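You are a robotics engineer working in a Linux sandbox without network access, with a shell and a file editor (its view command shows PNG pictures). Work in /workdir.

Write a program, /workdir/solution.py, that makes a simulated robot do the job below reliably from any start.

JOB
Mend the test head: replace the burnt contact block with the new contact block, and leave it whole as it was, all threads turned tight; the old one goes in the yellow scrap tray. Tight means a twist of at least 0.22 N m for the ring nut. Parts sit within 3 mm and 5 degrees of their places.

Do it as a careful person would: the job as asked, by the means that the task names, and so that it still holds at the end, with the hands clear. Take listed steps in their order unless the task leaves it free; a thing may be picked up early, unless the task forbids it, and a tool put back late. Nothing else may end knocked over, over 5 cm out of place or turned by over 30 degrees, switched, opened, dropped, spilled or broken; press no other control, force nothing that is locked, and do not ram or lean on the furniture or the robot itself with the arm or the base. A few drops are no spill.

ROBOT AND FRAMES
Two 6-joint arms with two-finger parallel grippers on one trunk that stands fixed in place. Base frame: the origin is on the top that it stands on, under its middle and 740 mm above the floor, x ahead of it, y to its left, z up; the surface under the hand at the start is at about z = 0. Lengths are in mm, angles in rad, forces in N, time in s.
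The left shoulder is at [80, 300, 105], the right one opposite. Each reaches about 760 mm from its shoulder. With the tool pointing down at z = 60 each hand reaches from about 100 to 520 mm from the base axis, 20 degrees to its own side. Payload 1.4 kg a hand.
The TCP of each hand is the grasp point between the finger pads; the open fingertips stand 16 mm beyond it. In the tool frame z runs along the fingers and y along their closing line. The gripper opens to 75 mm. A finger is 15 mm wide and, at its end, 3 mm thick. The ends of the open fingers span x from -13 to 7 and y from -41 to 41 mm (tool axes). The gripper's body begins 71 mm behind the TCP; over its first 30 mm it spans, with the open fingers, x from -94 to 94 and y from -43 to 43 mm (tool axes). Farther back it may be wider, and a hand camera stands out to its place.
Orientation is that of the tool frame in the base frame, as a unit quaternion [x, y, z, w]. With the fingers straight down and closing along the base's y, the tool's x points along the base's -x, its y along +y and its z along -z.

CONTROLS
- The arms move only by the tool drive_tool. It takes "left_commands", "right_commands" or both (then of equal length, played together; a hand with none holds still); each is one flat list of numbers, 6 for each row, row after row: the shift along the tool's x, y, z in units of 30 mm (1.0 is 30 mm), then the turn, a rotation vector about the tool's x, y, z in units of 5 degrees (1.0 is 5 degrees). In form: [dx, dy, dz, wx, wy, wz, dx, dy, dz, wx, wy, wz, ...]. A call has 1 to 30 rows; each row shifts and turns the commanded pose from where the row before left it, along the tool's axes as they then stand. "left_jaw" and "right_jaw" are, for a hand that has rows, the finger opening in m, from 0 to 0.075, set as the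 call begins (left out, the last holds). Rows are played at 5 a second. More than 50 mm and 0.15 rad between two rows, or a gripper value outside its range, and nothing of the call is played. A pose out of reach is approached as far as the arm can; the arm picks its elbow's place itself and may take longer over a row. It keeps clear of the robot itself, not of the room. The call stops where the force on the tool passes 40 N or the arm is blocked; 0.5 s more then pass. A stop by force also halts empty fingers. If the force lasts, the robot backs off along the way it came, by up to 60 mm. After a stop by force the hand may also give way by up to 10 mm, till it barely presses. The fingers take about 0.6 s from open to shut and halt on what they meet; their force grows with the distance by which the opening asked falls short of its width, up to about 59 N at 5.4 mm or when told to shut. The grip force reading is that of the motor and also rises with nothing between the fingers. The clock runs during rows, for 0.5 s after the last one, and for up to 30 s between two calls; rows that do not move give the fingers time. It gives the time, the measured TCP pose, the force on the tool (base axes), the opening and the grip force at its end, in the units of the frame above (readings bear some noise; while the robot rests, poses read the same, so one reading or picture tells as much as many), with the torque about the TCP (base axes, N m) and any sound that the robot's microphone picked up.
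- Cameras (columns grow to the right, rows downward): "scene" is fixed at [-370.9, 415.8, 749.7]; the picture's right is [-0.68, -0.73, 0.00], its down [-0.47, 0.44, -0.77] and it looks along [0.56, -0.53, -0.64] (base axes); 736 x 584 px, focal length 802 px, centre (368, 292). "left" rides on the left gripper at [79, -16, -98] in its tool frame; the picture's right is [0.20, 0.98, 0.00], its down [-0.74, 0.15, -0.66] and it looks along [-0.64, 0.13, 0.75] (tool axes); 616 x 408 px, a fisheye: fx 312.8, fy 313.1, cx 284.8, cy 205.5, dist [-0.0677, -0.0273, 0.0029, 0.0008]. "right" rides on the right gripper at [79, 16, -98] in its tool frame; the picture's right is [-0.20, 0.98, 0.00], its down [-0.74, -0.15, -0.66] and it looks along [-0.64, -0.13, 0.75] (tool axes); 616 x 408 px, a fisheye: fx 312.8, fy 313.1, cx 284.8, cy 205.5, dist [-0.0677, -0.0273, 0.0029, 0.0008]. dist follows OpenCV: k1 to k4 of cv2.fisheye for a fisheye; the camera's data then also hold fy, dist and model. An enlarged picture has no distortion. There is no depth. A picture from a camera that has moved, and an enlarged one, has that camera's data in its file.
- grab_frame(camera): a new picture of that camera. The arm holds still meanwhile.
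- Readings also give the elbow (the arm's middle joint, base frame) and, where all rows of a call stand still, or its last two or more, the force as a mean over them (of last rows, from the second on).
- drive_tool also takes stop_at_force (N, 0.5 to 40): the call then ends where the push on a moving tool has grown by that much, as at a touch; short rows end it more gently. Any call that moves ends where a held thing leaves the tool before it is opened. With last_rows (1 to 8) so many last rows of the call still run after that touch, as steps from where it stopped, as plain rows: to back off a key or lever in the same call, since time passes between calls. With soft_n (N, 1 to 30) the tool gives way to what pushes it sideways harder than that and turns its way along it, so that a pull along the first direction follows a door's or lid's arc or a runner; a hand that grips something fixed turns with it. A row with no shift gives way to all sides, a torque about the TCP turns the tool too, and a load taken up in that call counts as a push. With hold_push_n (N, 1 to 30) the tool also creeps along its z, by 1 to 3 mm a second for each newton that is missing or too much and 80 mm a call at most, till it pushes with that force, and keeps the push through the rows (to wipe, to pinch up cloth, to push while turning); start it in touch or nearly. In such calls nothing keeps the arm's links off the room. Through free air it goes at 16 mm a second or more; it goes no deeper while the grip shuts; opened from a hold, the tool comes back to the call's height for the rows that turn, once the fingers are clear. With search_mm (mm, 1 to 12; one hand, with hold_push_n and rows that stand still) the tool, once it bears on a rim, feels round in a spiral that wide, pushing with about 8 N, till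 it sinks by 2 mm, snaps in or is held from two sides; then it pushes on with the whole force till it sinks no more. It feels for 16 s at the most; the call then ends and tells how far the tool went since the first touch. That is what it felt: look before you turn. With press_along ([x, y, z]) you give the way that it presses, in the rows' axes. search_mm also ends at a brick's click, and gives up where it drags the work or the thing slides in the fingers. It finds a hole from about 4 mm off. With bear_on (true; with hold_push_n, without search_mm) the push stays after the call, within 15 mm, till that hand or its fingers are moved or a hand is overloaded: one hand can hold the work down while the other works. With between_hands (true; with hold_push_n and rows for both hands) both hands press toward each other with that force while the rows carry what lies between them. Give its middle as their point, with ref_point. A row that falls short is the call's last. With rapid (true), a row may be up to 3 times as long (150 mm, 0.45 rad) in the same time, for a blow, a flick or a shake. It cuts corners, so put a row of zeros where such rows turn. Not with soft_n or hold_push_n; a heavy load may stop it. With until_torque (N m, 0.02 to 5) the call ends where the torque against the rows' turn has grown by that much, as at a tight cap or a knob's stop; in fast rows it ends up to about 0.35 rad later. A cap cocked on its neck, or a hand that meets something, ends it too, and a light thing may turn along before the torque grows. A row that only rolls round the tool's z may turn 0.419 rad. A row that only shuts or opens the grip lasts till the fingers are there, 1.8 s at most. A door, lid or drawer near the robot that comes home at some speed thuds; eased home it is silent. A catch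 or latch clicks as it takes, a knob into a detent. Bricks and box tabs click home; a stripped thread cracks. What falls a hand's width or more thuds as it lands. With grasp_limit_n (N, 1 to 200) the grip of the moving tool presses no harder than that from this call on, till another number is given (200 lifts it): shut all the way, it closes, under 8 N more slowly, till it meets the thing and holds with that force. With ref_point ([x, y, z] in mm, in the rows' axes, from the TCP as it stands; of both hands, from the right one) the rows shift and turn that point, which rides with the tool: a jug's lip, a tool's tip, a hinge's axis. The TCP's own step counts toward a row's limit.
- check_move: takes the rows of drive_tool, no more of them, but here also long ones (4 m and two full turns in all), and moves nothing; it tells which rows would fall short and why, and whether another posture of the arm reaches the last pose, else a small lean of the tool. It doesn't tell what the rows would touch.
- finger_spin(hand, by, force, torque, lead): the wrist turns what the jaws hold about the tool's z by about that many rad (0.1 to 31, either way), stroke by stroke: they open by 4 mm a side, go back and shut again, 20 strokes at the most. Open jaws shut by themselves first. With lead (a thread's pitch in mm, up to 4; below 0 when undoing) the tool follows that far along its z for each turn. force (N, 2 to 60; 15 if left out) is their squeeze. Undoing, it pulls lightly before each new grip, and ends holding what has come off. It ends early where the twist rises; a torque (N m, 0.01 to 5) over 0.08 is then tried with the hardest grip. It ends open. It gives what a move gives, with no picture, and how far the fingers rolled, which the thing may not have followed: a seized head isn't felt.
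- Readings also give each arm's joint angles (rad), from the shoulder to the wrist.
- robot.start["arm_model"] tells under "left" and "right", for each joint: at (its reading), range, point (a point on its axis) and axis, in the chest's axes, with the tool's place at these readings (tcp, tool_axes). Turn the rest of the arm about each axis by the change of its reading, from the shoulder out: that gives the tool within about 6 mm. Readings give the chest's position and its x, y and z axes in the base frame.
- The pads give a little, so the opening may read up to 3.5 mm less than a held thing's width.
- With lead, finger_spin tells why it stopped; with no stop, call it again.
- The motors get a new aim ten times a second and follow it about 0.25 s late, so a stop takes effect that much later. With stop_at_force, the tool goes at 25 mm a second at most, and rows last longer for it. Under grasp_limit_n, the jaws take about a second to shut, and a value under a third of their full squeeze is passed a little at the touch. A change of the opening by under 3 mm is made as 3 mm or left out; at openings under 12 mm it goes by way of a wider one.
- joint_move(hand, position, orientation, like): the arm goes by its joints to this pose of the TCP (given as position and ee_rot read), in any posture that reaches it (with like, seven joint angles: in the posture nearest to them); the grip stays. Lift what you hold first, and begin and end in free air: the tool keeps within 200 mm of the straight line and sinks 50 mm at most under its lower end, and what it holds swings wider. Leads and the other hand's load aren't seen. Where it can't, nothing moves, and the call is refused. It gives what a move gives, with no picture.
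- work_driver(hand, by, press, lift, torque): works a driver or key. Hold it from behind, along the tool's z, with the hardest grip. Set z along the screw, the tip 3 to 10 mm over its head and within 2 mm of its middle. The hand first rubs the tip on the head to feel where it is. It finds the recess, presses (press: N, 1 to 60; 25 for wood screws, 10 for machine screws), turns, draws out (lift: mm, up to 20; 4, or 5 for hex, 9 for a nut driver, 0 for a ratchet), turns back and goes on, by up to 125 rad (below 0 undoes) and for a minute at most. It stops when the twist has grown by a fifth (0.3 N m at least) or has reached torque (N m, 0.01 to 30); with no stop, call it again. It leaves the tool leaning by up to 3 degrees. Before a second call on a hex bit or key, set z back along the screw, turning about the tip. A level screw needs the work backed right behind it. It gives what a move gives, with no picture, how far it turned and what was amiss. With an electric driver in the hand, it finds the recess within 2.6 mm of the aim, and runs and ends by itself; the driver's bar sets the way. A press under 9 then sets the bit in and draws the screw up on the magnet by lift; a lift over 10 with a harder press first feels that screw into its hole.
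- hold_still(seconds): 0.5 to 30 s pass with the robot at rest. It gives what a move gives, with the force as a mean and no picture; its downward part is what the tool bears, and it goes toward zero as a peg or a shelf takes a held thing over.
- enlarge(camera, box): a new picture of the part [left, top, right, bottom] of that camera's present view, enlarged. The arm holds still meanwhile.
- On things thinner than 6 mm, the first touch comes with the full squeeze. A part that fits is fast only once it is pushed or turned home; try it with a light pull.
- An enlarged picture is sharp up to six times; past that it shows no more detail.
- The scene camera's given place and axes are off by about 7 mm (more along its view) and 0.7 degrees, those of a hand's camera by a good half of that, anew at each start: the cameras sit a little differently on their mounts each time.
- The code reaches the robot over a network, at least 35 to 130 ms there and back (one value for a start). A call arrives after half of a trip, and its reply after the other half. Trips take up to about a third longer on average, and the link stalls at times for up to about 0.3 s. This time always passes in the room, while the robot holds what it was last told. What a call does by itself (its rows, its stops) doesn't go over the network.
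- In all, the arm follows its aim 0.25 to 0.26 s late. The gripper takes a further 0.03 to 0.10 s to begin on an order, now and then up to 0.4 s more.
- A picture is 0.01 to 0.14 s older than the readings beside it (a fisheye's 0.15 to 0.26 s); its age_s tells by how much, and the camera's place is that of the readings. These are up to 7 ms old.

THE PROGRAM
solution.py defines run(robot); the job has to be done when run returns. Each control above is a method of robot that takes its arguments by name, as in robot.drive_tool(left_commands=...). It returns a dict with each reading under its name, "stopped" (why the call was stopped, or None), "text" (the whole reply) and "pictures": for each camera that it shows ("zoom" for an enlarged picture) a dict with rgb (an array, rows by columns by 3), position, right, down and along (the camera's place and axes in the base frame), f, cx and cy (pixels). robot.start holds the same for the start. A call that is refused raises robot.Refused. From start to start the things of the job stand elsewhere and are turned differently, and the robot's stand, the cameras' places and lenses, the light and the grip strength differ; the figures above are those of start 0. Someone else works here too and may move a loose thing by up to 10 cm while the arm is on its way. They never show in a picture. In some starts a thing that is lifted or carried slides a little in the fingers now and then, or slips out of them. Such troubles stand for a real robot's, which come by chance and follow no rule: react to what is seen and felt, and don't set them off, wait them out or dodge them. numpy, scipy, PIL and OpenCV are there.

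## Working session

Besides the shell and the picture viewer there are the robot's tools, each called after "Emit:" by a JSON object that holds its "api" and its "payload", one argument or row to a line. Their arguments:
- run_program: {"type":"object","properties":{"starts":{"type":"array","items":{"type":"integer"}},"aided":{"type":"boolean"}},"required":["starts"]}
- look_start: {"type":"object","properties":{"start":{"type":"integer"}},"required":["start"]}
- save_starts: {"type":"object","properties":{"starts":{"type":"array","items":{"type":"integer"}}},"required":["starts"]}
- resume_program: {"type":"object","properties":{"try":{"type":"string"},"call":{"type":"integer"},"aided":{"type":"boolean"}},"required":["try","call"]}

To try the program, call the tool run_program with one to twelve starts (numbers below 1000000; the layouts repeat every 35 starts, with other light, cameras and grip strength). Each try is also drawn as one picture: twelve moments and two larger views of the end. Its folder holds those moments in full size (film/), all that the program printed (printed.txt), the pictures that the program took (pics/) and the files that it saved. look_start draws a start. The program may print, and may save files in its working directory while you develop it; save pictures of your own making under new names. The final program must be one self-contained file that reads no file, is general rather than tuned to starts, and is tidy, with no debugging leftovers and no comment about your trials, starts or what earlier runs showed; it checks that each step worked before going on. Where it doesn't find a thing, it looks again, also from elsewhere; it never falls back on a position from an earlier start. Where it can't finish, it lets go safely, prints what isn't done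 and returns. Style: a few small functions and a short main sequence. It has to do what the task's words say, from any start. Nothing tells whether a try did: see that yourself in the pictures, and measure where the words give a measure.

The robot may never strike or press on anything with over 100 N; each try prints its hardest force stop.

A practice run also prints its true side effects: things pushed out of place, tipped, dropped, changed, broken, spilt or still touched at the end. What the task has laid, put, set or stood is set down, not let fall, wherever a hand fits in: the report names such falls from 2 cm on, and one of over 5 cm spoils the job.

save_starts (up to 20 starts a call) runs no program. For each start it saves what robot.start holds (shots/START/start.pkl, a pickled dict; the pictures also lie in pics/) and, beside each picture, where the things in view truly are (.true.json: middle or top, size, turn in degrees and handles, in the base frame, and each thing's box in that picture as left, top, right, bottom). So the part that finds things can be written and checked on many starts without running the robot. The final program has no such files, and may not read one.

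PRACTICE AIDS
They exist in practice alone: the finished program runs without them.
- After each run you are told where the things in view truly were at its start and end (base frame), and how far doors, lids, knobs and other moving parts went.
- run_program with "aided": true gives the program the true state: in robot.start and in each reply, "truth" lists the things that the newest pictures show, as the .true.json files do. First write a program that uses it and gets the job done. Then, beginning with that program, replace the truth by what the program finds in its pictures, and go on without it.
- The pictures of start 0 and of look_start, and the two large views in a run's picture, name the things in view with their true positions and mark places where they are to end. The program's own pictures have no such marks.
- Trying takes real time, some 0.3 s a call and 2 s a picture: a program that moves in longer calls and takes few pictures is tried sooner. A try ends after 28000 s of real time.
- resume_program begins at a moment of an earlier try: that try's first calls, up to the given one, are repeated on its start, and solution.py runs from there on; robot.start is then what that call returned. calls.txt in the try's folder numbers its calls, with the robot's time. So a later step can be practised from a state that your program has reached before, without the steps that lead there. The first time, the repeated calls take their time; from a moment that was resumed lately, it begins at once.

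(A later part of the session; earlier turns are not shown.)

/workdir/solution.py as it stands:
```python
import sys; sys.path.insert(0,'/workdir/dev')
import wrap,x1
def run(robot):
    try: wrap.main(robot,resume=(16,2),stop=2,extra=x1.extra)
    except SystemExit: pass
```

```bash
cd /workdir/dev; cat src/e_find.py src/f_steps.py
```

```text
# ---------------------------------------------------------------- finding things

def sightings(cell, view, thing, table=0.0):
    """Rough places of the thing by its colour, the nearest to where it was last first."""
    places = []
    for pixel in blobs(view, thing):
        if not is_printed(view, pixel, cell.leaflet):
            for foot in (table + thing.seat * (thing in cell.stack), table + cell.head.height):
                place = view.point_at(pixel, foot + .35 * thing.height) - (0, 0, .35 * thing.height)
                on_head = cell.head.pose is not None and norm(place[:2] - cell.head.pose[:2, 3]) < 75
                within_reach = min(norm(place - arm.base) for arm in cell.arms) < 520 and place[0] > -80
                if within_reach and (on_head or foot == table or thing in cell.stack):
                    places.append(place)
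    last = (200, 0, 0) if thing.pose is None else thing.pose[:3, 3]
    return sorted(places, key=lambda place: norm(place - last))


def spot(cell, arm, thing):
    """Look for a loose thing with the hand's camera and note its pose; tell whether it was seen."""
    view = arm.look()
    cell.note_table(view)
    view.screens += [apply(other.pose, other.body) for other in (cell.hood, cell.nut)
                     if other is not thing and other.pose is not None and other is not arm.held
                     and norm(other.pose[:2, 3] - view.eye[:2]) < norm(thing.pose[:2, 3] - view.eye[:2])]
    if arm.held:
        arm.find_grip(view)
    spread = (15, 15, 10, .12, .12, .3 if thing.yaws > 1 else 1e-4)
    for place in sightings(cell, view, thing, arm.table)[:3]:
        starts = shift(*place) @ turn(z=yaw_of(thing.pose) + circle(thing.yaws))
        tries = [fit(view, start, thing.edges, np.multiply(spread, (1, 1, .5, .2, .2, 1)), (20, 10, 6, 4))
                 for start in starts]
        best = sorted(tries, key=lambda result: -result[1])[:3]
        pose, match = max((fit(view, start, thing.edges, spread, (8, 6, 4, 3, 3)) for start, _ in best),
                          key=lambda result: result[1])
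        if match > .5:
            thing.pose = pose
            return True
    return False


def look_at(cell, arm, place, height=95):
    """Take the hand to where its camera has a good view of that place."""
    yaw, back, up = (values.ravel() for values in np.meshgrid(circle(18), (0, 35, 70), (0, -25, 25)))
    azimuth = arm.azimuth(shift(*place))
    goals = shift(*place[:2], arm.table + height + up) @ turn(z=azimuth + yaw) @ DOWN @ shift(back)
    effort = abs(wrap(yaw)) + back / 25 + abs(up) / 15
    cell.travel(arm, goals, cell.costs(arm, goals, OPEN) + effort)


def search_places(cell, thing):
    """Where to look for a thing: where it was, where the scene camera sees its colour, then all over the table."""
    if thing.pose is not None:
        yield thing.pose[:3, 3].copy()
    for arm in cell.arms:
        if not arm.held:
            cell.rest(arm)
    yield from sightings(cell, cell.scene_view(), thing)[:3]
    last = next((known.pose[:3, 3].copy() for known in (thing, cell.head) if known.pose is not None), np.zeros(3))
    sweep = [arm.at(azimuth * arm.outward, radius, 0)[:3, 3] for arm in cell.arms
             for azimuth, radius in ((-1.6, 230), (-1, 330), (-.7, 200), (-.2, 280), (.5, 230), (1.2, 200), (1.8, 200))]
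    yield from sorted(sweep, key=lambda place: norm(place - last))


def seek(cell, thing, glance=spot, height=95):
    """Find the thing with the camera of the nearer hand, and return that arm."""
    for place in search_places(cell, thing):
        thing.pose = shift(*place) @ turn(z=0 if thing.pose is None else yaw_of(thing.pose))
        arm = cell.nearest_arm(thing)
        try:
            look_at(cell, arm, place, height)
        except Trouble:
            continue
        if glance(cell, arm, thing):
            return arm
    raise Unfinished(f'the {thing.name} was not found')


def measure_head(cell, arm, view, rough=False):
    """Fit the head in the picture and note its pose; tell whether it matched."""
    covers = [part.body * (1.1, 1.1, 1) + (0, 0, part.seat) for part in cell.on_head]
    screens, pose = view.screens, cell.head.pose
    spread = (20, 20, 15, .08, .08, .08) if rough else (4, 4, 4, .01, .01, .03)
    for reaches in ((45, 35, 25), (20, 12, 6, 4, 3)) if rough else ((20, 12, 6, 4, 3),):
        view.screens = screens + [apply(pose, cover) for cover in covers]
        pose, match = fit(view, pose, cell.head.edges, spread, reaches)
    view.screens = screens
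    if match > .65:
        cell.put_head(arm.level_on(pose) if rough else pose)
        arm.table = cell.head.pose[2, 3]
    cell.head_seen_by = arm if match > .65 else None
    return match > .65


def see_head(cell, arm):
    """Measure the head, and what the hand holds, from close by."""
    for zoom in [None] * (cell.head_seen_by is not arm) + [WORK_BOX]:
        view = arm.look(zoom)
        if arm.held and not arm.find_grip(view):
            raise Trouble(f'the {arm.held.name} is not where it should be in the hand')
        if not measure_head(cell, arm, view, rough=zoom is None):
            raise Trouble('the head was not recognised')
    return view


def spot_hood_on_head(cell, arm, hood):
    view = arm.look()
    cell.note_table(view)
    for place in sightings(cell, view, hood, arm.table)[:3]:
        cell.put_head(shift(*place) @ shift(z=-hood.seat))
        if measure_head(cell, arm, view, rough=True):
            return True
    return False


def survey(cell):
    """Get the hands away from the leaflet, set up their cameras, and find the things of the job."""
    pictures = cell.robot.start['pictures']
    views = [View(pictures['scene'], cell.scene_gains)] + [arm.view_of(pictures[arm.side]) for arm in cell.arms]
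    cell.leaflet = find_leaflet(views)
    for place in sightings(cell, views[0], cell.hood)[:1]:
        cell.put_head(shift(*place) @ shift(z=-cell.hood.seat))
    for arm in cell.arms:
        arm.follow([shift(-50) @ arm.pose], **{arm.side + '_jaw': OPEN / 1000})
    for arm in cell.arms:
        cell.rest(arm)
        if not arm.calibrate():
            raise Unfinished(f'the {arm.side} camera does not show the fingers')
        views.append(arm.look())
    views.append(cell.scene_view())
    cell.leaflet = find_leaflet(views)
    for view in views:
        cell.note_table(view)
        for thing in (cell.tray, cell.new_block):
            for place in sightings(cell, view, thing)[:thing.pose is None]:
                thing.pose = shift(*place)
    seek(cell, cell.hood, spot_hood_on_head, height=140)


# ---------------------------------------------------------------- taking and setting down

GRIP_FORCE = 40
DETOUR = 25                     # what it costs to set a part down and take it anew


def grasps(part):
    """Hand poses in the part's frame, the width gripped in each, and an extra cost for those that are slanted."""
    yaw, pitch = (values.ravel() for values in np.meshgrid(circle(24 if part.width else 4), (0, -.25, .25, -.5, .5)))
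    poses = shift(z=part.grip + 2 * abs(pitch)) @ turn(z=yaw) @ DOWN @ turn(y=pitch)
    widths = np.full(len(yaw), part.width) if part.width else np.where(abs(np.sin(yaw)) > .5, 24, 34)
    return poses, widths, 12 * abs(pitch)


def rise_from(cell, pose):
    """How far a part has to rise from this pose before it can travel."""
    at_head = norm(pose[..., :2, 3] - cell.head.pose[:2, 3], axis=-1) < 20
    return np.where(at_head, HEAD_CLEAR + cell.head.pose[2, 3] - pose[..., 2, 3], LOWEST_TRAVEL)


def hand_costs(cell, arm, part, poses, hands):
    """The costs of the hand poses (in the part's frame) for the part at these poses."""
    around = [thing for thing in (*cell.on_head, cell.tray)
              if thing.pose is not None and norm(poses[..., :2, 3] - thing.pose[:2, 3], axis=-1).max() < 20]
    return cell.costs(arm, poses @ hands, part.opening, rise_from(cell, poses), [part, *around])


def choose_grasp(cell, part, goals):
    """The arm and the grasp that best get the part to one of the goals or, failing that, off its place."""
    hands, widths, slants = grasps(part)
    options = []
    for arm in cell.arms:
        taking = hand_costs(cell, arm, part, part.pose, hands) + slants + 1.5 * arm.resting
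        if part in cell.stack:
            taking[slants > 0] = np.inf
        for number in cheapest(taking, 30):
            options.append((taking[number] + DETOUR, arm, number, None))
            if goals is not None and not slants[number]:
                putting = hand_costs(cell, arm, part, goals, hands[number])
                options += [(taking[number] + putting[n], arm, number, goals[n]) for n in cheapest(putting, 2)]
    options.sort(key=lambda option: option[0])
    for _, arm, number, goal in [o for o in options if o[3] is not None][:20] + [o for o in options if o[3] is None]:
        cell.make_room_for(arm)
        legs = [(part.pose @ hands[number], None, None)]
        if goal is not None:
            legs.append((goal @ hands[number], part, inv(hands[number])))
        if cell.find_route(arm, *legs):
            return arm, hands[number], widths[number]
    raise Trouble(f'no hand can take the {part.name}')


def close_on(arm, part, width):
    arm.jaws(0, grasp_limit_n=GRIP_FORCE)
    if not -4 < arm.width - width < 2.5:
        arm.jaws(part.opening)
        raise Trouble(f'the fingers did not close on the {part.name}')
    arm.held, arm.held_width, arm.grip = part, arm.width, inv(arm.pose) @ part.pose


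def take(cell, part, goals):
    """Get the part into the hand that can best bring it to one of the goals, and return that arm."""
    on_head = part in cell.stack
    if not on_head:
        seek(cell, part)
    arm, hand, width = choose_grasp(cell, part, goals)
    expected = part.pose
    arm.jaws(OPEN)
    cell.travel(arm, shift(z=[35, 28]) @ expected @ hand, np.zeros(2))
    if on_head:
        see_head(cell, arm)
    elif not spot(cell, arm, part):
        raise Trouble(f'the {part.name} is no longer there')
    change = step_between(expected, part.pose)
    if norm(change[:3]) > 30 or norm(change[3:]) > .3:
        raise Trouble(f'the {part.name} lies otherwise than it seemed')
    arm.jaws(min(width + 20, OPEN))
    arm.settle(shift(z=22) @ part.pose @ hand, within=1.5, tries=2)
    if arm.follow([part.pose @ hand], stop_at_force=8) and step_between(arm.pose, part.pose @ hand)[2] > 4:
        raise Trouble(f'the fingers met something beside the {part.name}')
    arm.settle(part.pose @ hand, within=1, tries=2)
    close_on(arm, part, width)
    if on_head:
        if part is cell.nut:
            unscrew(cell, arm)
        cell.stack.remove(part)
    arm.lift(rise_from(cell, arm.pose @ arm.grip) if on_head else 30)
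    return arm


def parking_places(cell, arm, part):
    """Poses on bare table for the part, away from everything else, and a cost for each."""
    radius = max(part.footprint) + 22
    kernel = cv2.getStructuringElement(cv2.MORPH_ELLIPSE, (int(radius / 5) | 1,) * 2).astype(np.float32)
    doubt = 1 - cv2.filter2D(cell.bare, -1, kernel / kernel.sum(), borderType=cv2.BORDER_CONSTANT)
    places, doubt = cell.cells[::2, ::2].reshape(-1, 3), doubt[::2, ::2].ravel()
    to_base = norm(places - arm.base, axis=1)
    costs = 60 * doubt + norm(places - cell.head.pose[:3, 3], axis=1) / 120 + abs(to_base - 270) / 80
    costs += np.maximum(200 - norm(places, axis=1), 0) / 20 + np.where((to_base < 170) | (to_base > 420), np.inf, 0)
    for room, cost in ((radius + 8, np.inf), (radius + 28, 1.5), (radius + 45, .7)):
        costs[np.isfinite(cell.ground(places, room, without=[part]))] += cost
    best = cheapest(costs, 30)
    poses = shift(*places[best, :2].T[..., None], arm.table) @ turn(z=circle(12))
    return poses.reshape(-1, 4, 4), np.repeat(costs[best], 12)


def set_down(cell, arm, poses, costs):
    """Carry the held part to the cheapest of the poses and let go of it once it stands."""
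    part, hand = arm.held, inv(arm.grip)
    number = cell.travel(arm, shift(z=LOWEST_TRAVEL) @ poses @ hand, costs + hand_costs(cell, arm, part, poses, hand))
    arm.find_grip(arm.look())
    goal = poses[number] @ inv(arm.grip)
    arm.settle(shift(z=25) @ goal, within=3, tries=2)
    if not arm.lower(50, force=5):
        raise Trouble(f'nothing was felt under the {part.name}')
    if arm.pose[2, 3] - goal[2, 3] > 12:
        cell.bare[norm(cell.cells - poses[number][:3, 3], axis=-1) < 50] = 0
        raise Trouble(f'something is in the way of the {part.name}')
    arm.release()
    arm.lift(25)


def park(cell, arm, goals=None):
    """Set the held part down on the table, so that it can be brought to one of the goals from there."""
    part = arm.held
    poses, costs = parking_places(cell, arm, part)
    if goals is not None and not part.width:
        hands = grasps(part)[0][:4]
        onward = [hand_costs(cell, other, part, poses[:, None], hands)
                  + hand_costs(cell, other, part, goals[:, None], hands).min(0) for other in cell.arms]
        costs = costs + np.minimum(np.min(onward, (0, 2)), DETOUR)
    set_down(cell, arm, poses, costs)


def in_tray(cell):
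    if cell.tray.pose is None:
        seek(cell, cell.tray)
    return cell.tray.pose @ shift(z=4) @ turn(z=circle(12))


def scrap(cell, arm):
    """Lay the held block in the middle of the tray and see that it lies there."""
    block = arm.held
    for _ in range(3):
        expected, hand = cell.tray.pose, inv(arm.grip)
        costs = hand_costs(cell, arm, block, in_tray(cell), hand)
        cell.travel(arm, shift(z=LOWEST_TRAVEL + 15) @ in_tray(cell) @ hand, costs)
        if not spot(cell, arm, cell.tray):
            seek(cell, cell.tray)
        elif norm(cell.tray.pose[:2, 3] - expected[:2, 3]) < 25:
            break
    else:
        raise Trouble('the tray was not reached')
    set_down(cell, arm, in_tray(cell), np.zeros(12))
    arm.lift(20)
    if not spot(cell, arm, block) or (abs(step_between(cell.tray.pose, block.pose)[:3]) > (48, 36, 14)).any():
        raise Trouble(f'the {block.name} is not seen in the tray')


# ---------------------------------------------------------------- the ring nut

RUN_DOWN_TORQUE, TIGHT_TORQUE = .15, .33


def wrench_pose(cell, yaw):
    return cell.head.pose @ shift(z=cell.nut.seat + cell.nut.grip + 2) @ turn(z=yaw) @ DOWN


def yaw_on_head(cell, arm, near):
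    return near + wrap(yaw_of(inv(cell.head.pose) @ arm.pose @ DOWN) - near)


def stroke_range(cell, arm):
    """The least and the greatest yaw to which the hand can turn round the nut."""
    now = yaw_on_head(cell, arm, 0)
    limits = []
    for way in (-1, 1):
        yaws = now + way * np.arange(0, 4, .15)
        costs = cell.costs(arm, wrench_pose(cell, yaws), OPEN, HEAD_CLEAR - cell.nut.seat, cell.on_head)
        count = max(np.argmin(np.r_[np.isfinite(costs), False]), 1)
        while count > 1 and not arm.can_follow(wrench_pose(cell, yaws[:count] + way * .1)):
            count -= 1
        limits.append(yaws[count - 1])
    if limits[1] - limits[0] < .6:
        raise Trouble('the hand has no room to turn the nut')
    return limits


def roll(arm, angle, pace=.3, **options):
    """Turn about the nut's axis, counterclockwise from above if the angle is positive, along with the thread."""
    count = int(abs(angle) / pace) + 1
    climb = angle / (2 * np.pi) * THREAD_PITCH * bool(arm.held)
    return arm.drive(np.tile(np.array([0, 0, -climb, 0, 0, -angle]) / count / ROW_UNITS, (count, 1)), **options)


def take_nut_anew(cell, arm, yaw, middle):
    arm.release()
    roll(arm, yaw - yaw_on_head(cell, arm, middle), pace=.4)
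    arm.settle(wrench_pose(cell, yaw), within=1.2, tries=3)
    close_on(arm, cell.nut, cell.nut.width)


def unscrew(cell, arm):
    """Turn the nut back stroke by stroke until a light pull lifts it."""
    first, last = stroke_range(cell, arm)
    middle, turned = (first + last) / 2, 0
    while turned < 8 * 2 * np.pi:
        angle = last - yaw_on_head(cell, arm, middle)
        roll(arm, angle)
        turned += angle
        height = arm.pose[2, 3]
        arm.lift(12)
        if arm.pose[2, 3] - height > 4:
            return
        take_nut_anew(cell, arm, first, middle)
    arm.release()
    raise Trouble('the ring nut does not come off')


def screw_on(cell, arm):
    """Run the nut down its thread stroke by stroke, then turn it tight."""
    last, first = stroke_range(cell, arm)
    middle, turned = (first + last) / 2, 0
    while turned < 8 * 2 * np.pi:
        angle = last - yaw_on_head(cell, arm, middle)
        if roll(arm, angle, pace=.2, hold_push_n=4, until_torque=RUN_DOWN_TORQUE):
            break
        turned -= angle
        take_nut_anew(cell, arm, first, middle)
    else:
        raise Trouble('the ring nut does not take the thread')
    take_nut_anew(cell, arm, middle, middle)
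    if not roll(arm, last - middle, pace=.04, until_torque=TIGHT_TORQUE):
        raise Trouble('the ring nut did not get tight')


# ---------------------------------------------------------------- putting parts on the head

def on_seat(cell, part):
    return cell.head.pose @ shift(z=part.seat) @ turn(z=circle(24 if part is cell.nut else 1))


def line_up(cell, arm, height, yaw):
    """Bring the held part over the middle of the head, its foot at that height."""
    for _ in range(6):
        see_head(cell, arm)
        goal = cell.head.pose @ shift(z=height) @ turn(z=yaw)
        error = step_between(goal, arm.pose @ arm.grip)
        if norm(error[:2]) < .5 and abs(error[2]) < 2 and norm(error[3:]) < .015:
            return
        arm.settle(goal @ inv(arm.grip), within=.3, tries=6)


def foot_height(cell, arm):
    return (inv(cell.head.pose) @ arm.pose @ arm.grip)[2, 3]


def fit_on(cell, arm):
    """Lower the held part onto its seat, feeling for the way if it bears on a rim, and see that it sits."""
    part, hand = arm.held, inv(arm.grip)
    seats = on_seat(cell, part)
    number = cell.travel(arm, shift(z=HEAD_CLEAR - part.seat) @ seats @ hand, hand_costs(cell, arm, part, seats, hand))
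    top = max(other.seat + other.height for other in cell.on_head)
    deep_enough = part.seat + (9 if part is cell.nut else 3)
    for _ in range(3):
        line_up(cell, arm, top + 3, circle(len(seats))[number])
        arm.lower(top + 15 - part.seat, force=6)
        if foot_height(cell, arm) > deep_enough:
            arm.drive(np.zeros((3, 6)), hold_push_n=8, search_mm=3)
        if foot_height(cell, arm) < deep_enough:
            break
        arm.lift(top + 8 - foot_height(cell, arm))
    else:
        raise Trouble(f'the {part.name} does not go on')
    cell.stack.append(part)
    if part is cell.nut:
        screw_on(cell, arm)
    arm.release()
    arm.lift(35)
    check_seat(cell, arm, part)


def check_seat(cell, arm, part):
    view = see_head(cell, arm)
    seen, match = fit(view, part.pose, part.edges, (3, 3, 6, .05, .05, .05 if part.yaws > 1 else 1e-4))
    error = step_between(part.pose, seen)
    if match < .4 or norm(error[:3]) > 2.5 or norm(error[3:]) > .06:
        raise Trouble(f'the {part.name} does not sit as it should')


# ---------------------------------------------------------------- the job

def let_go(cell, goals=None):
    """Leave whatever the hands hold in a safe place."""
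    for arm in cell.arms:
        if arm.held in cell.stack:
            arm.release()
        elif arm.held:
            park(cell, arm, goals)
        if not arm.resting:
            arm.jaws(min(arm.width + 16, OPEN))


def bring(cell, part, deliver, goals=lambda: None):
    """Take the part and deliver it; after any trouble, set it down, look for it and begin again."""
    for attempt in range(8):
        try:
            if attempt:
                let_go(cell, goals())
            deliver(cell, take(cell, part, goals()))
            return
        except Trouble as trouble:
            print(f'Trying again: {trouble}.')
    raise Unfinished(f'the {part.name} could not be brought to its place')


def steps(cell):
    def set_aside(part):
        return f'take off the {part.name}', lambda: bring(cell, part, park)

    def put_on(part):
        return f'put on the {part.name}', lambda: bring(cell, part, fit_on, lambda: on_seat(cell, part))

    return [('find the parts', lambda: survey(cell)),
            set_aside(cell.hood), set_aside(cell.nut), set_aside(cell.plate),
            ('scrap the burnt block', lambda: bring(cell, cell.old_block, scrap, lambda: in_tray(cell))),
            put_on(cell.new_block), put_on(cell.plate), put_on(cell.nut), put_on(cell.hood)]


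def run(robot):
    cell = Cell(robot)
    to_do = steps(cell)
    try:
        while to_do:
            to_do[0][1]()
            to_do.pop(0)
        print('The test head is mended.')
    except (Trouble, Unfinished, robot.Refused) as reason:
        print(f'Stopped: {reason}. Not done: {", ".join(name for name, _ in to_do)}.')
    for _ in range(3):
        try:
            let_go(cell)
            for arm in cell.arms:
                cell.rest(arm)
            return
        except (Trouble, robot.Refused) as reason:
            print(f'The hands are not clear yet: {reason}.')
```

```bash
cd /workdir/dev; cat wrap.py mk.sh build.sh; cat x1.py | head -150; ls ../runs
```

```text
"""Development wrapper: logging, checkpoints, resume."""
import sys,pickle,time,traceback,functools
import numpy as np
import sol
np.set_printoptions(precision=1,suppress=True,linewidth=200)
class Proxy:
    def __init__(s,robot,n=0): s.r=robot;s.n=n;s.start=robot.start;s.Refused=robot.Refused;s.t=0;s.last={};s.checks=0
    def __getattr__(s,k):
        f=getattr(s.r,k)
        def call(**kw):
            s.n+=1;r=f(**kw)
            if k=='check_move':
                s.checks+=1
                if 'fall short' in r['text'] and VERB>1: log('   check:',r['text'][:150])
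                return r
            s.t=r.get('time_s',s.t);s.last.update(r)
            odd={a:b for a,b in r.items() if not a.startswith(('left_','right_','chest','time_s','text','stopped','truth','pictures','arm_model','taken')) and 'joints allow' not in a and 'times; it has' not in a}
            if odd: log('   odd',k,str(odd)[:200])
            if r.get('stopped') and (VERB>1 or 'as much as was asked' not in r['stopped']): log('   stop:',r['stopped'][:140])
            return r
        return call
P=None;VERB=1;FITS=[];PICS=[]
def log(*a): print(f'[{P.n} {P.t:.0f}]',*a,flush=True)
def fmt(T): return f'{T[:3,3]} y{np.degrees(sol.yaw_of(T)):.1f} t{np.degrees(sol.tilt_of(T)):.1f}'
def patch(o,name,after):
    f=getattr(o,name)
    @functools.wraps(f)
    def g(*a,**k):
        r=f(*a,**k);after(r,*a,**k);return r
    setattr(o,name,g)
LAST={}
def install():
    def vi(r,v,pic,gains,*a): v.id=len(PICS);PICS.append(dict(pic={k:x for k,x in pic.items() if k!='rgb'},png=sol.cv2.imencode('.png',pic['rgb'])[1],gains=gains,pose=v.pose,call=P.n))
    patch(sol.View,'__init__',vi)
    def fi(r,v,start,edges,spread,reaches=None):
        LAST['m']=r[1];LAST['id']=v.id
        if reaches is None or reaches[-1]==3: FITS.append(dict(id=v.id,start=start,pose=r[0],match=r[1],edges=edges,screens=list(v.screens),spread=spread))
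    patch(sol,'fit',fi)
    m=lambda:f"m{LAST.get('m',0):.2f} #{LAST.get('id')}"
    patch(sol.Arm,'calibrate',lambda r,a:log(a.side,'mount',a.mount[:3,3],m()))
    patch(sol.Arm,'find_grip',lambda r,a,v:log('  grip',fmt(sol.inv(a.grip)@sol.DOWN),m()))
    patch(sol,'measure_head',lambda r,c,a,v,rough=False:log('  head',fmt(c.head.pose),m(),'lean',np.degrees(a.lean) if rough else '',('held '+fmt(sol.inv(c.head.pose)@a.pose@a.grip)) if a.held else ''))
    patch(sol,'spot',lambda r,c,a,t:log('  spot',t.name,r,fmt(t.pose),f"m{max([f['match'] for f in FITS[-3:] if f['id']==len(PICS)-1]+[0]):.2f} #{len(PICS)-1}"))
    patch(sol,'find_leaflet',lambda r,v:log('leaflet',fmt(r)))
    patch(sol,'choose_grasp',lambda r,c,p,g:log(' grasp',p.name,r[0].side,fmt(r[1]@sol.DOWN),r[2]))
    patch(sol.Cell,'travel',lambda r,c,a,g,k:log('  travel',a.side,fmt(a.pose@sol.DOWN),'miss',sol.step_between(a.pose,g[r])[:3],f'cost {k[r]:.1f} rank {(k<k[r]).sum()}'))
    patch(sol,'close_on',lambda r,a,p,w:log('  closed',a.width,fmt(sol.inv(a.grip)@sol.DOWN)))
    patch(sol.Arm,'lower',lambda r,a,*x,**k:log('  lower',r,fmt(a.pose@a.grip) if a.held else '',P.last[a.side+'_ft_force']))
    patch(sol,'stroke_range',lambda r,c,a:log('  strokes',np.degrees(r)))
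    patch(sol,'roll',lambda r,a,x,*y,**k:a.held and log(f'  roll {np.degrees(x):.0f}',r,fmt(a.pose@sol.DOWN),P.last[a.side+'_ft_force'],a.moment.tolist()))
    patch(sol,'check_seat',lambda r,c,a,p:log(' seat ok',p.name,fmt(sol.inv(p.pose)@FITS[-1]['pose']),m()))
    ti=sol.Trouble.__init__
    sol.Trouble.__init__=lambda s,*a:(log('TROUBLE',*a),Exception.__init__(s,*a))[1]
def dump(cell,name):
    for o in (cell,*cell.arms): o.robot=None
    pickle.dump((cell,P.n),open(name,'wb'))
    for o in (cell,*cell.arms): o.robot=P
def main(robot,resume=None,stop=99,verb=1,extra=None):
    global P,VERB
    VERB=verb;P=Proxy(robot);install();first=0;t0=time.time()
    if resume:
        import glob
        cell,P.n=pickle.load(open(glob.glob(f'/workdir/runs/{resume[0]:03d}_*/cp{resume[1]}.pkl')[0],'rb'));first=resume[1]
        for o in (cell,*cell.arms): o.robot=P
        fresh=[sol.test_head(),sol.dowels(),sol.scrap_tray(),sol.dust_hood(),sol.ring_nut(),sol.guide_plate(),sol.contact_block('burnt contact block','brown'),sol.contact_block('new contact block','green')]
        for t in cell.things:
            for f in fresh:
                if f.name==t.name: t.__dict__.update({k:v for k,v in f.__dict__.items() if k!='pose'})
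        sol.Cell=type('C',(),{'__new__':lambda *a:cell}) if False else sol.Cell
    real=sol.steps;Cell=sol.Cell
    def steps(c):
        out=[]
        for i,(name,f) in enumerate(real(c)):
            if first<=i<stop:
                def g(i=i,name=name,f=f):
                    sol.Cell=Cell;dump(c,f'cp{i}.pkl');log(f'== {i} {name} (real {time.time()-t0:.0f}s, checks {P.checks})');f();dump(c,f'cp{i+1}.pkl')
                out.append((name,g))
        if extra: out.append(('extra',lambda:extra(c)))
        return out
    sol.steps=steps
    if resume: sol.Cell=lambda r:cell
    try: sol.run(P)
    except Exception: traceback.print_exc(file=sys.stdout)
    log(f'end real {time.time()-t0:.0f}s cpu {time.process_time():.0f}s')
    pickle.dump((PICS,FITS),open('fits.pkl','wb'))
#!/bin/bash
# mk.sh "args for wrap.main"
/workdir/dev/build.sh
cat > /workdir/solution.py <<F
import sys; sys.path.insert(0,'/workdir/dev')
import wrap
def run(robot): wrap.main(robot,$1)
F
#!/bin/bash
cat /workdir/dev/src/[a-z]_*.py > /workdir/dev/sol.py
from sol import *
import wrap,sol,pickle
def extra(cell):
    np.set_printoptions(precision=2)
    real=sol.unscrew
    def test(cell,arm):
        y=lambda:np.degrees(yaw_of(arm.pose@DOWN));y0=y()
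        def stair(d,n,tag):
            o=[]
            for i in range(n):
                arm.drive(np.array([[0,0,0,0,0,-d]])/ROW_UNITS);o.append(f'{y()-y0:.1f}:{arm.moment[2]:.2f}')
            print('T',tag,*o)
        stair(.03,14,'undo');stair(.1,3,'undo');stair(-.04,22,'do');stair(.03,20,'undo');stair(.15,6,'undo')
        for pace,tq in ((.2,.15),(.08,.15)):
            arm.drive(np.tile(np.array([[0,0,0,0,0,pace]])/ROW_UNITS,(int(1.6/pace),1)),until_torque=tq);print('T run',pace,f'{y()-y0:.1f}',arm.moment,wrap.P.last['text'][-300:])
            stair(.03,16,'undo');stair(.15,4,'undo')
        stair(-.15,5,'do');stair(-.06,36,'do');print('T',wrap.P.last['text'][-400:])
        raise SystemExit
    sol.unscrew=test
    sol.take(cell,cell.nut,None)
002_start1
004_start3
005_start3
006_start3
007_start6
008_start3
009_start3
010_start3
011_start3
012_start3
013_start1
014_start1
015_start3
016_start3
017_start3
018_start3
019_start3
020_start3
021_start3
```

View /workdir/start0/pics/000_scene.png

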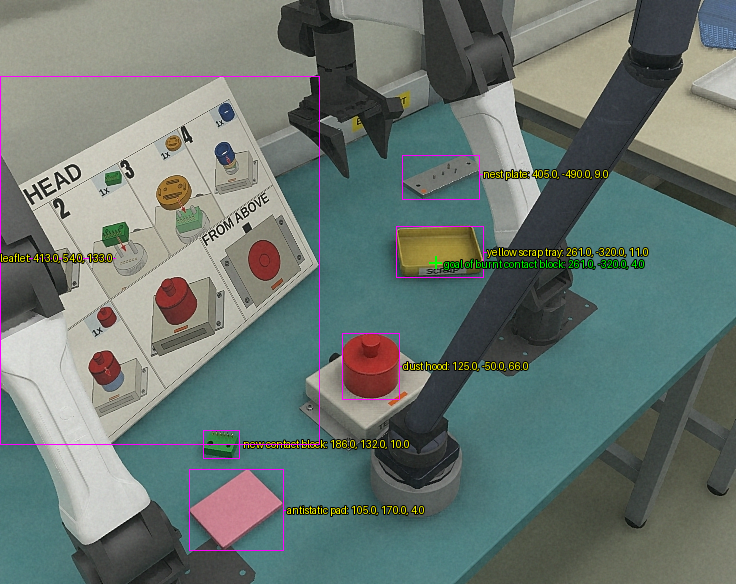

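```bash
cd /workdir; cut -c1-200 runs/016_start3/printed.txt | sed -n 1,400p | awk 'NR>60' | head -190
```

```text
[158 220] == 5 put on the new contact block (real 248s, checks 20)
[160 224]   travel right [186.  -68.5 104.9] y62.1 t0.8 miss [-2.4  1.   3.8] cost 0.4 rank 0
[164 225]  grasp new contact block right [ 0.  0. 19.] y0.0 t0.0 34
[167 230]   travel right [176.2 -43.3  56.9] y143.5 t3.8 miss [0.5 3.5 2.8] cost 0.0 rank 0
[169 231]   spot new contact block True [172.1 -47.1   0. ] y144.3 t3.7 m1.00 #21
[173 237]   closed 33.2 [ 0.7 -0.7 18.4] y0.2 t0.1
[176 244]   travel right [164.3 113.4 109.7] y0.5 t1.1 miss [ 3.  -1.2  9.2] cost 2.0 rank 0
[178 245]   grip [ 2.7  0.6 19.2] y0.3 t1.2 m1.00 #22
[178 245]   head [162.1 113.2   5.7] y-0.0 t3.2 m0.79 #22 lean  held [-2.8  4.1 84.6] y0.2 t3.2
[186 251]   grip [ 2.6  0.7 19.2] y0.2 t1.4 m1.00 #23
[186 251]   head [164.2 112.5   6.7] y-0.3 t3.4 m0.78 #23 lean  held [-2.3 -0.  71.6] y0.2 t0.1
[194 257]   grip [ 2.3  0.5 19. ] y0.3 t1.4 m0.97 #24
[194 257]   head [164.7 112.4   6.7] y-0.3 t3.4 m0.78 #24 lean  held [-1.2 -0.8 67.3] y-0.1 t2.9
[202 263]   grip [ 2.8  0.3 19.2] y0.2 t1.6 m0.97 #25
[202 263]   head [164.7 112.7   6.7] y-0.2 t3.4 m0.79 #25 lean  held [ 0.5 -0.3 68.2] y-0.1 t2.9
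[210 268]   grip [ 2.3  0.6 18.6] y0.2 t1.4 m0.99 #26
[210 268]   head [163.8 112.6   6.9] y-0.2 t3.4 m0.78 #26 lean  held [ 0.1 -0.7 66.1] y0.0 t2.9
[218 274]   grip [ 2.8  0.8 19.2] y0.4 t1.6 m1.00 #27
[218 274]   head [163.9 112.5   6.6] y-0.1 t3.4 m0.79 #27 lean  held [ 0.2 -0.1 69.1] y-0.0 t3.0
[225 280]    stop: stopped in row 1 (right hand): the force on the tool changed by as much as was asked; the commanded pose now lies on the row's line, as far 
[225 280]   lower True [165.2 106.7  73.5] y-0.3 t3.4 [-1.5, -1.7, -0.5]
[226 298]    odd drive_tool {'the right tool went since the first touch': [0.0, 0.1, 0.6]}
[229 300]   grip [ 2.1  0.4 18.6] y0.2 t1.4 m1.00 #28
[229 300]   head [166.7 111.7   5.8] y-0.3 t3.1 m0.78 #28 lean  held [-2.1 -0.2 65.4] y0.6 t5.4
[237 306]   grip [ 2.8  0.6 18.9] y0.1 t1.6 m0.99 #29
[237 306]   head [165.5 111.9   6.6] y-0.3 t3.3 m0.78 #29 lean  held [ 2.9 -2.7 68.1] y0.2 t3.5
[245 312]   grip [ 2.   0.7 18.7] y0.1 t1.2 m0.97 #30
[245 312]   head [164.9 112.3   7.1] y-0.3 t3.4 m0.78 #30 lean  held [ 0.1  0.2 65.4] y-0.3 t3.1
[253 318]   grip [ 3.   0.5 18.6] y0.1 t1.7 m1.00 #31
[253 318]   head [163.4 113.1   7. ] y-0.0 t3.4 m0.78 #31 lean  held [ 1.8 -0.  69.5] y-0.4 t3.0
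[261 324]   grip [ 2.8  0.6 18.9] y-0.0 t1.5 m1.00 #32
[261 324]   head [164.7 112.5   7. ] y-0.3 t3.4 m0.78 #32 lean  held [-1.   0.8 66.3] y0.4 t0.3
[269 329]   grip [ 2.9  0.6 18.8] y0.3 t1.3 m1.00 #33
[269 329]   head [164.8 112.4   7.4] y-0.3 t3.5 m0.78 #33 lean  held [ 0.1  1.1 69.8] y-0.4 t0.1
[276 336]    stop: stopped in row 2 (right hand): the force on the tool changed by as much as was asked; the commanded pose now lies on the row's line, as far 
[276 336]   lower True [166.8 109.5  51.1] y-0.4 t3.8 [0.6, 0.1, 0.1]
[280 340]   head [164.7 112.5   6.9] y-0.2 t3.4 m0.78 #34 lean  
[280 340]  seat ok new contact block [ 0.6 -0.4 -0.5] y-0.7 t0.8 m0.65 #34
[280 340] == 6 put on the guide plate (real 402s, checks 25)
[285 350]   travel left [241.9 241.5  98.5] y41.7 t0.2 miss [2.  0.8 1. ] cost 1.7 rank 0
[289 352]  grasp guide plate left [ 0.  0. 18.] y-30.0 t0.0 48
[292 358]   travel left [234.1 240.5  53.4] y-89.0 t0.6 miss [-1.2  0.7  1.1] cost 0.0 rank 0
[294 359]   spot guide plate True [239.4 241.6  -0.7] y-59.7 t1.2 m0.86 #36
[300 367]   closed 46.2 [ 0.3 -0.6 17.8] y-30.0 t0.2
[303 372]   travel left [168.1 108.4 103.7] y-30.3 t2.3 miss [ 0.7 -0.8  3.1] cost 0.7 rank 0
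[305 374]   grip [ 0.1  0.3 18.7] y-30.5 t0.2 m0.99 #37
[305 374]   head [179.4 106.2   2.1] y-2.5 t0.0 m0.80 #37 lean [-1.2  2.1] held [-11.4   2.   83. ] y2.8 t1.9
[307 375]   grip [ 0.1  0.  18.2] y-30.7 t0.0 m0.95 #38
[307 375]   head [179.5 106.4   2.2] y-2.5 t0.1 m0.78 #38 lean  held [-11.6   2.   83.4] y2.9 t2.2
[315 381]   grip [ 0.3 -0.  18.2] y-30.9 t0.2 m0.93 #39
[315 381]   head [179.9 106.3   1.6] y-2.2 t0.2 m0.79 #39 lean  held [-0.6 -0.1 67.3] y-0.1 t0.4
[323 386]   grip [ 0.5  0.1 18.1] y-30.8 t0.2 m0.92 #40
[323 386]   head [179.3 106.    1.4] y-2.4 t0.1 m0.79 #40 lean  held [ 0.8  0.  69.1] y0.1 t0.3
[331 392]   grip [ 0.3  0.  18. ] y-30.9 t0.3 m0.93 #41
[331 392]   head [179.8 106.4   1.6] y-2.3 t0.0 m0.78 #41 lean  held [-1.8  1.4 67.8] y0.1 t0.5
[339 398]   grip [ 0.2  0.1 18.1] y-30.9 t0.4 m0.92 #42
[339 398]   head [180.2 106.5   1.4] y-2.2 t0.1 m0.79 #42 lean  held [-0.2 -0.7 68. ] y-0.1 t0.2
[347 404]   grip [ 0.   0.2 18.2] y-30.9 t0.3 m0.92 #43
[347 404]   head [179.9 106.    1.4] y-2.2 t0.1 m0.79 #43 lean  held [ 0.8 -0.2 68. ] y-0.0 t0.3
[354 410]    stop: stopped in row 1 (left hand): the force on the tool changed by as much as was asked; the commanded pose now lies on the row's line, as far a
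[354 410]   lower True [180.8 105.5  67.3] y-2.0 t0.4 [-1.6, -0.5, 0.0]
[355 427]    odd drive_tool {'the left tool went since the first touch': [0.4, 0.2, 0.0]}
[358 429]   grip [-0.   0.  18.2] y-30.9 t0.5 m0.93 #44
[358 429]   head [180.6 105.6   1.3] y-2.3 t0.3 m0.77 #44 lean  held [ 1.7 -2.  65.7] y-0.2 t1.7
[366 434]   grip [ 0.   0.1 18.3] y-30.9 t0.4 m0.93 #45
[366 434]   head [179.4 106.    1.5] y-2.3 t0.1 m0.79 #45 lean  held [-0.   0.3 67.7] y0.1 t0.1
[367 436]    stop: stopped in row 1 (left hand): the force on the tool changed by as much as was asked; the commanded pose now lies on the row's line, as far a
[367 436]   lower True [181.2 104.5  67. ] y-2.2 t0.8 [0.4, 0.3, -0.9]
[368 453]    odd drive_tool {'the left tool went since the first touch': [0.4, 0.1, 0.1]}
[371 455]   grip [ 0.3 -0.2 18.1] y-31.0 t0.7 m0.92 #46
[371 455]   head [180.9 106.2   1.1] y-2.2 t0.2 m0.78 #46 lean  held [ 1.9 -2.3 65.8] y0.2 t1.6
[379 461]   grip [ 0.3  0.5 18.3] y-30.9 t0.5 m0.93 #47
[379 461]   head [179.3 105.9   1.3] y-2.4 t0.0 m0.79 #47 lean  held [ 1.1  0.2 68.4] y-0.0 t0.6
[387 466]   grip [ 0.2 -0.1 18.1] y-30.9 t0.7 m0.92 #48
[387 466]   head [179.6 106.4   1.6] y-2.3 t0.1 m0.79 #48 lean  held [-0.4 -0.1 67.3] y-0.1 t0.4
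[388 468]    stop: stopped in row 1 (left hand): the force on the tool changed by as much as was asked; the commanded pose now lies on the row's line, as far a
[388 468]   lower True [178.6 107.1  67.5] y-2.5 t0.3 [-0.8, 0.0, -0.5]
[389 486]    odd drive_tool {'the left tool went since the first touch': [0.6, 0.1, 0.0]}
[393 489]   head [180.1 106.8   1.9] y-2.3 t0.2 m0.79 #49 lean  
[393 489]  seat ok guide plate [ 0.4 -0.3 -0.1] y0.1 t0.1 m0.80 #49
[393 489] == 7 put on the ring nut (real 654s, checks 31)
[395 495]   travel left [220.  516.1  99.9] y53.6 t0.6 miss [-2.1  2.3  3. ] cost 0.4 rank 0
[399 496]  grasp ring nut left [ 0.  0. 30.] y-15.0 t0.0 58
[402 501]   travel left [220.2 519.7  66. ] y134.6 t1.2 miss [-1.3  3.4 -0.4] cost 0.0 rank 0
[404 502]   spot ring nut True [222.  587.9   2. ] y149.9 t1.8 m0.79 #51
[404 502] TROUBLE the ring nut lies otherwise than it seemed
Trying again: the ring nut lies otherwise than it seemed.
[407 507]   travel left [218.6 588.7  99.5] y61.6 t0.8 miss [-0.9 -3.4  2.5] cost 0.6 rank 0
[411 508]  grasp ring nut left [ 0.  0. 30.] y-165.0 t0.0 58
[414 512]   travel left [222.4 587.6  64.5] y-15.0 t1.5 miss [ 2.2 -0.2 -3.3] cost 0.0 rank 0
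[416 514]   spot ring nut True [220.6 590.4   1.9] y149.9 t2.2 m0.76 #53
[422 520]   closed 56.8 [ 0.6  1.  27.9] y-164.9 t0.7
[425 527]   travel left [179.3 108.8 104.5] y-17.5 t0.9 miss [-0.3 -2.3 -1.4] cost 0.5 rank 0
[427 528]   grip [ 1.1  0.4 28.1] y-164.9 t0.5 m0.65 #54
[427 528]   head [178.6 106.7   1.4] y-2.4 t0.1 m0.78 #54 lean  held [ 1.8  2.2 75.1] y149.8 t0.9
[435 534]   grip [ 1.2  0.5 28. ] y-164.9 t0.6 m0.71 #55
[435 534]   head [178.9 106.6   1.5] y-2.3 t0.1 m0.77 #55 lean  held [-0.2 -0.5 70.3] y149.9 t0.0
[443 540]   grip [ 1.1  0.4 27.9] y-164.9 t0.6 m0.71 #56
[443 540]   head [178.4 106.5   1.6] y-2.4 t0.2 m0.77 #56 lean  held [ 0.2  0.2 69.9] y150.2 t0.1
[444 542]    stop: stopped in row 2 (left hand): the force on the tool changed by as much as was asked; the commanded pose now lies on the row's line, as far a
[444 542]   lower True [179.  106.   44.2] y148.0 t1.1 [-0.3, -0.1, 0.0]
[446 542]   strokes [-177.8   62.8]
[447 547]   roll -163 False [181.5 104.1  68. ] y179.3 t1.2 [1.8, -2.4, 2.3] [0.68, 0.24, 0.07]
[453 554]   closed 56.4 [-3.2  2.5 32.9] y75.9 t1.0
[454 559]   roll -240 False [178.4 103.9  70.5] y179.8 t0.7 [0.6, -0.1, 0.7] [-0.14, 0.15, 0.03]
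[459 566]   closed 57.0 [-0.   2.8 35.5] y-43.8 t0.7
[460 572]   roll -240 False [178.8 104.   70.5] y-179.6 t0.9 [0.1, 1.3, 1.3] [-0.32, 0.04, 0.05]
[466 579]   closed 57.1 [-1.5 -0.4 36.3] y-163.7 t0.6
[467 585]   roll -241 False [178.5 103.7  69.4] y-179.8 t0.5 [-0.4, -1.6, 3.1] [-0.02, 0.11, 0.08]
[473 593]   closed 56.4 [-3.   3.9 37.9] y76.7 t0.2
[474 600]    stop: stopped in row 22 (left hand): the torque grew by the amount asked; the commanded pose is now the measured one
[474 600]   roll -241 True [177.7 103.   68.9] y-164.4 t1.4 [1.0, 0.6, -0.3] [0.53, 0.14, -0.17]
[478 605]   closed 57.1 [-0.5  0.  40.3] y-178.6 t1.3
[479 606]    stop: stopped in row 3 (left hand): the torque grew by the amount asked; the commanded pose is now the measured one
[479 606]   roll -120 True [179.9 107.   71.2] y-60.3 t0.3 [1.1, -0.2, -0.5] [-0.11, 0.25, -0.01]
[483 610]   head [180.6 106.5   2.3] y-2.4 t0.3 m0.85 #57 lean  
[483 610]  seat ok ring nut [ 0.1 -0.1 -0.4] y0.0 t0.1 m0.82 #57
[483 610] == 8 put on the dust hood (real 809s, checks 42)
[485 614]   travel left [296.6 397.4 102.2] y22.8 t0.9 miss [-0.9  0.8  4.9] cost 0.4 rank 0
[489 615]  grasp dust hood left [ 0.  0. 62.] y-45.0 t0.0 21
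[492 620]   travel left [302.9 403.4  93.9] y105.1 t2.1 miss [-0.9  1.  -3.2] cost 0.0 rank 0
[494 621]   spot dust hood True [299.9 401.8  -0.5] y150.6 t0.4 m0.85 #59
[499 627]   closed 20.7 [-0.6  0.6 61.4] y-45.1 t0.4
[502 635]   travel left [183.5 107.9 142.1] y-46.9 t0.5 miss [ 2.2 -2.9  2.4] cost 0.9 rank 0
[504 636]   grip [ 0.3 -0.1 61.7] y-45.1 t0.6 m0.95 #60
[504 636]   head [180.9 106.9   1.4] y-2.5 t0.5 m0.79 #60 lean  held [ 3.9  1.5 79. ] y0.6 t0.7
[512 642]   grip [ 0.1 -0.2 61.8] y-45.1 t0.7 m0.95 #61
[512 642]   head [181.3 106.8   1.4] y-2.2 t0.4 m0.78 #61 lean  held [-0.4 -0.  72.8] y-0.3 t0.3
[513 644]    stop: stopped in row 2 (left hand): the force on the tool changed by as much as was asked; the commanded pose now lies on the row's line, as far a
[513 644]   lower True [181.2 105.6  37.3] y-2.5 t1.2 [-1.2, -0.3, -0.3]
[517 648]   head [181.4 107.3   1.7] y-2.2 t0.4 m0.78 #62 lean  
[517 648]  seat ok dust hood [-1.1  0.2  1. ] y0.0 t1.7 m0.84 #62
The test head is mended.
[520 653] end real 856s cpu 14s
```

```bash
cd /workdir; cat runs/021_start3/printed.txt | cut -c1-900; cat runs/020_start3/printed.txt | grep '^T' | cut -c1-200 | head -40
```

```text
[40 0]  grasp ring nut left [ 0.  0. 30.] y-45.0 t0.0 58
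[43 52]   travel left [180.6 108.7 105.2] y-47.2 t0.3 miss [-0.71 -1.17  0.72] cost 0.0 rank 0
[45 52]   head [178.06 106.44   2.26] y-2.5 t1.1 m0.93 #0 lean  
[51 59]   closed 57.1 [-0.73  0.49 28.04] y-45.1 t0.5
T undo 0.3:-0.32 1.0:-0.34 2.5:-0.32 4.0:-0.34 6.1:-0.34 7.8:-0.32 9.6:-0.30 11.6:-0.25 13.5:-0.23 15.7:-0.20 17.4:-0.14 19.4:-0.18 20.8:-0.15 23.1:-0.15
T undo 28.8:-0.05 34.7:-0.05 40.5:-0.06
T do 40.0:0.02 38.5:0.06 35.7:0.03 33.3:0.04 31.7:0.08 29.1:0.05 27.0:0.04 24.4:0.11 22.6:0.06 20.6:0.15 18.5:0.16 16.3:0.16 13.9:0.23 11.9:0.20 9.6:0.23 7.4:0.33 5.7:0.36 3.3:0.34 1.1:0.38 -0.4:0.50 -1.4:0.73 -4.6:0.54
T undo -4.6:0.33 -4.4:0.13 -4.2:-0.09 -3.8:-0.22 -3.1:-0.33 -1.2:-0.33 0.3:-0.32 2.0:-0.35 3.6:-0.37 5.8:-0.32 7.7:-0.25 9.4:-0.29 11.3:-0.22 12.8:-0.19 14.9:-0.16 17.3:-0.15 18.8:-0.13 20.9:-0.05 22.6:-0.11 24.2:-0.05
T undo 33.3:-0.05 42.0:-0.04 50.7:-0.04 59.0:-0.07 67.6:-0.02 76.4:-0.03
[117 111]    stop: stopped in row 7 (left hand): the torque grew by the amount asked; the commanded pose is now the measured one
T run 0.2 10.2 [-0.23  0.09 -0.14] elbow: [81.1, -314.9, 369.0]
left joints allow a turn about the tool's z of: [2.443, -1.745]
chest position: [0.1, 0.1, 105.1]
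chest axes: [[1.0, 0.0, 0.0], [0.0, 1.0, 0.0], [0.0, 0.0, 1.0]]
stopped in row 7 (left hand): the torque grew by the amount asked; the commanded pose is now the measured one
T undo 10.8:-0.20 12.4:-0.21 14.3:-0.17 16.2:-0.16 17.6:-0.14 19.8:-0.09 21.9:-0.06 23.8:-0.06 25.4:-0.01 27.4:-0.09 28.9:-0.06 30.6:-0.05 32.5:-0.04 34.0:-0.06 35.8:-0.03 37.9:-0.04
T undo 46.0:-0.08 55.1:-0.05 64.0:-0.06 72.0:-0.04
[138 131]    stop: stopped in row 15 (left hand): the torque grew by the amount asked; the commanded pose is now the measured one
T run 0.08 10.6 [-0.16  0.09 -0.08] lbow: [80.9, -315.0, 369.0]
left joints allow a turn about the tool's z of: [2.443, -1.745]
chest position: [0.1, 0.1, 105.1]
chest axes: [[1.0, 0.0, 0.0], [0.0, 1.0, 0.0], [0.0, 0.0, 1.0]]
stopped in row 15 (left hand): the torque grew by the amount asked; the commanded pose is now the measured one
T undo 10.8:-0.22 12.7:-0.19 14.5:-0.18 16.4:-0.13 18.4:-0.10 20.4:-0.09 22.0:-0.07 23.6:-0.05 25.8:-0.05 27.1:-0.03 29.2:-0.07 31.0:-0.05 32.5:-0.04 34.1:-0.03 35.9:-0.06 37.9:-0.04
T undo 46.4:-0.05 54.8:-0.03 63.5:-0.01 72.4:-0.04
T do 66.0:0.01 57.9:0.03 49.0:0.01 40.5:0.07 31.3:0.04
[192 174]    stop: stopped in row 1 (left hand): the held thing left the tool; the commanded pose is now the measured one
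[192 174] TROUBLE the ring nut has left the fingers
Stopped: the ring nut has left the fingers. Not done: extra.
[196 183] end real 249s cpu 1s
T dry [ 0.54 -1.32 75.16]
T0 s3 [ 0.43 -0.1  59.67] F[-1.0, 0.5, 0.4] tilt [ 0.41 -0.16  0.34]
T1 s3 [-0.3  -0.54 59.84] F[-0.6, 0.4, 0.1] tilt [ 0.25 -0.08  0.11]
T2 s3 [ 0.46  0.01 59.48] F[-0.2, 0.1, 0.7] tilt [ 0.39 -0.15  0.27]
T3 s3 [ 0.47  0.28 59.65] F[-0.3, -0.1, 0.5] tilt [ 0.47 -0.08  0.24]
T4 s3 [-0.97  0.27 65.04] F[0.9, -0.9, 6.3] tilt [-0.12 -0.13  0.28]
T5 s3 [ 1.38  0.19 65.62] F[0.5, -0.6, 6.2] tilt [ 0.15 -0.2  -0.03]
T6 s3 [-0.32 -0.43 60.08] F[-1.1, -0.5, 0.2] tilt [ 0.21  0.34 -0.25]
T7 s3 [ 0.3  -0.51 60.41] F[-1.0, -0.7, 0.8] tilt [ 0.18  0.37 -0.1 ]
T8 s3 [ 0.07 -0.08 60.47] F[-0.3, -0.7, 0.1] tilt [-0.01  0.27 -0.15]
T9 s3 [-0.24 -0.32 60.76] F[-0.4, 0.2, 0.7] tilt [ 0.03  0.32 -0.17]
T10 s3 [-0.32 -0.54 61.01] F[-0.6, 0.6, 1.3] tilt [ 0.22  0.25 -0.2 ]
T dry [ 0.26 -2.88 77.13]
T0 s7 [ 0.79  0.38 64.76] F[-0.4, -1.2, 0.9] tilt [0.12 0.19 0.09]
T1 s7 [ 0.08  0.07 60.18] F[0.2, 0.5, 0.8] tilt [ 0.35 -0.36 -0.13]
T2 s7 [-0.33 -0.27 60.72] F[0.0, -0.5, 0.0] tilt [ 0.07 -0.52  0.01]
T3 s7 [-0.28 -0.48 60.41] F[-0.7, 0.1, -0.1] tilt [-0.08 -0.4  -0.01]
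T4 s7 [-0.11 -0.21 60.57] F[-0.7, 0.4, -0.1] tilt [ 0.35 -0.46  0.16]
T5 s7 [-0.21 -0.23 60.05] F[0.0, 0.1, -0.3] tilt [ 0.1  -0.44 -0.01]
T6 s7 [-0.34  0.8  64.25] F[0.8, 0.0, 4.9] tilt [-0.09 -0.27 -0.04]
T7 s7 [ 0.33  0.28 60.64] F[-0.3, -0.6, 0.7] tilt [ 0.27 -0.05  0.02]
T8 s7 [-0.08 -0.32 61.22] F[0.1, -0.6, 0.1] tilt [ 0.32 -0.18  0.03]
T9 s7 [ 0.03 -0.45 61.2 ] F[-0.1, 0.0, 0.1] tilt [ 0.32 -0.17  0.06]
T10 s7 [ 0.26 -0.49 61.37] F[0.1, 0.0, -0.3] tilt [ 0.25 -0.06  0.04]
```

```bash
cd /workdir/runs/021_start3; ls; tail -8 calls.txt | cut -c1-400; ls film pics | head -30
```

```text
calls.txt
film
film.png
fits.pkl
pics
printed.txt
solution.py
189 169.7 s drive_tool
190 170.9 s drive_tool
191 172.2 s drive_tool
192 174.5 s drive_tool
193 175.7 s drive_tool
194 175.7 s check_move
195 182.3 s drive_tool
196 183.2 s drive_tool
film:
00_19s.png
01_30s.png
02_51s.png
03_62s.png
04_73s.png
05_88s.png
06_99s.png
07_117s.png
08_131s.png
09_146s.png
10_172s.png
11_183s.png

pics:
056_zoom.json
056_zoom.png
```

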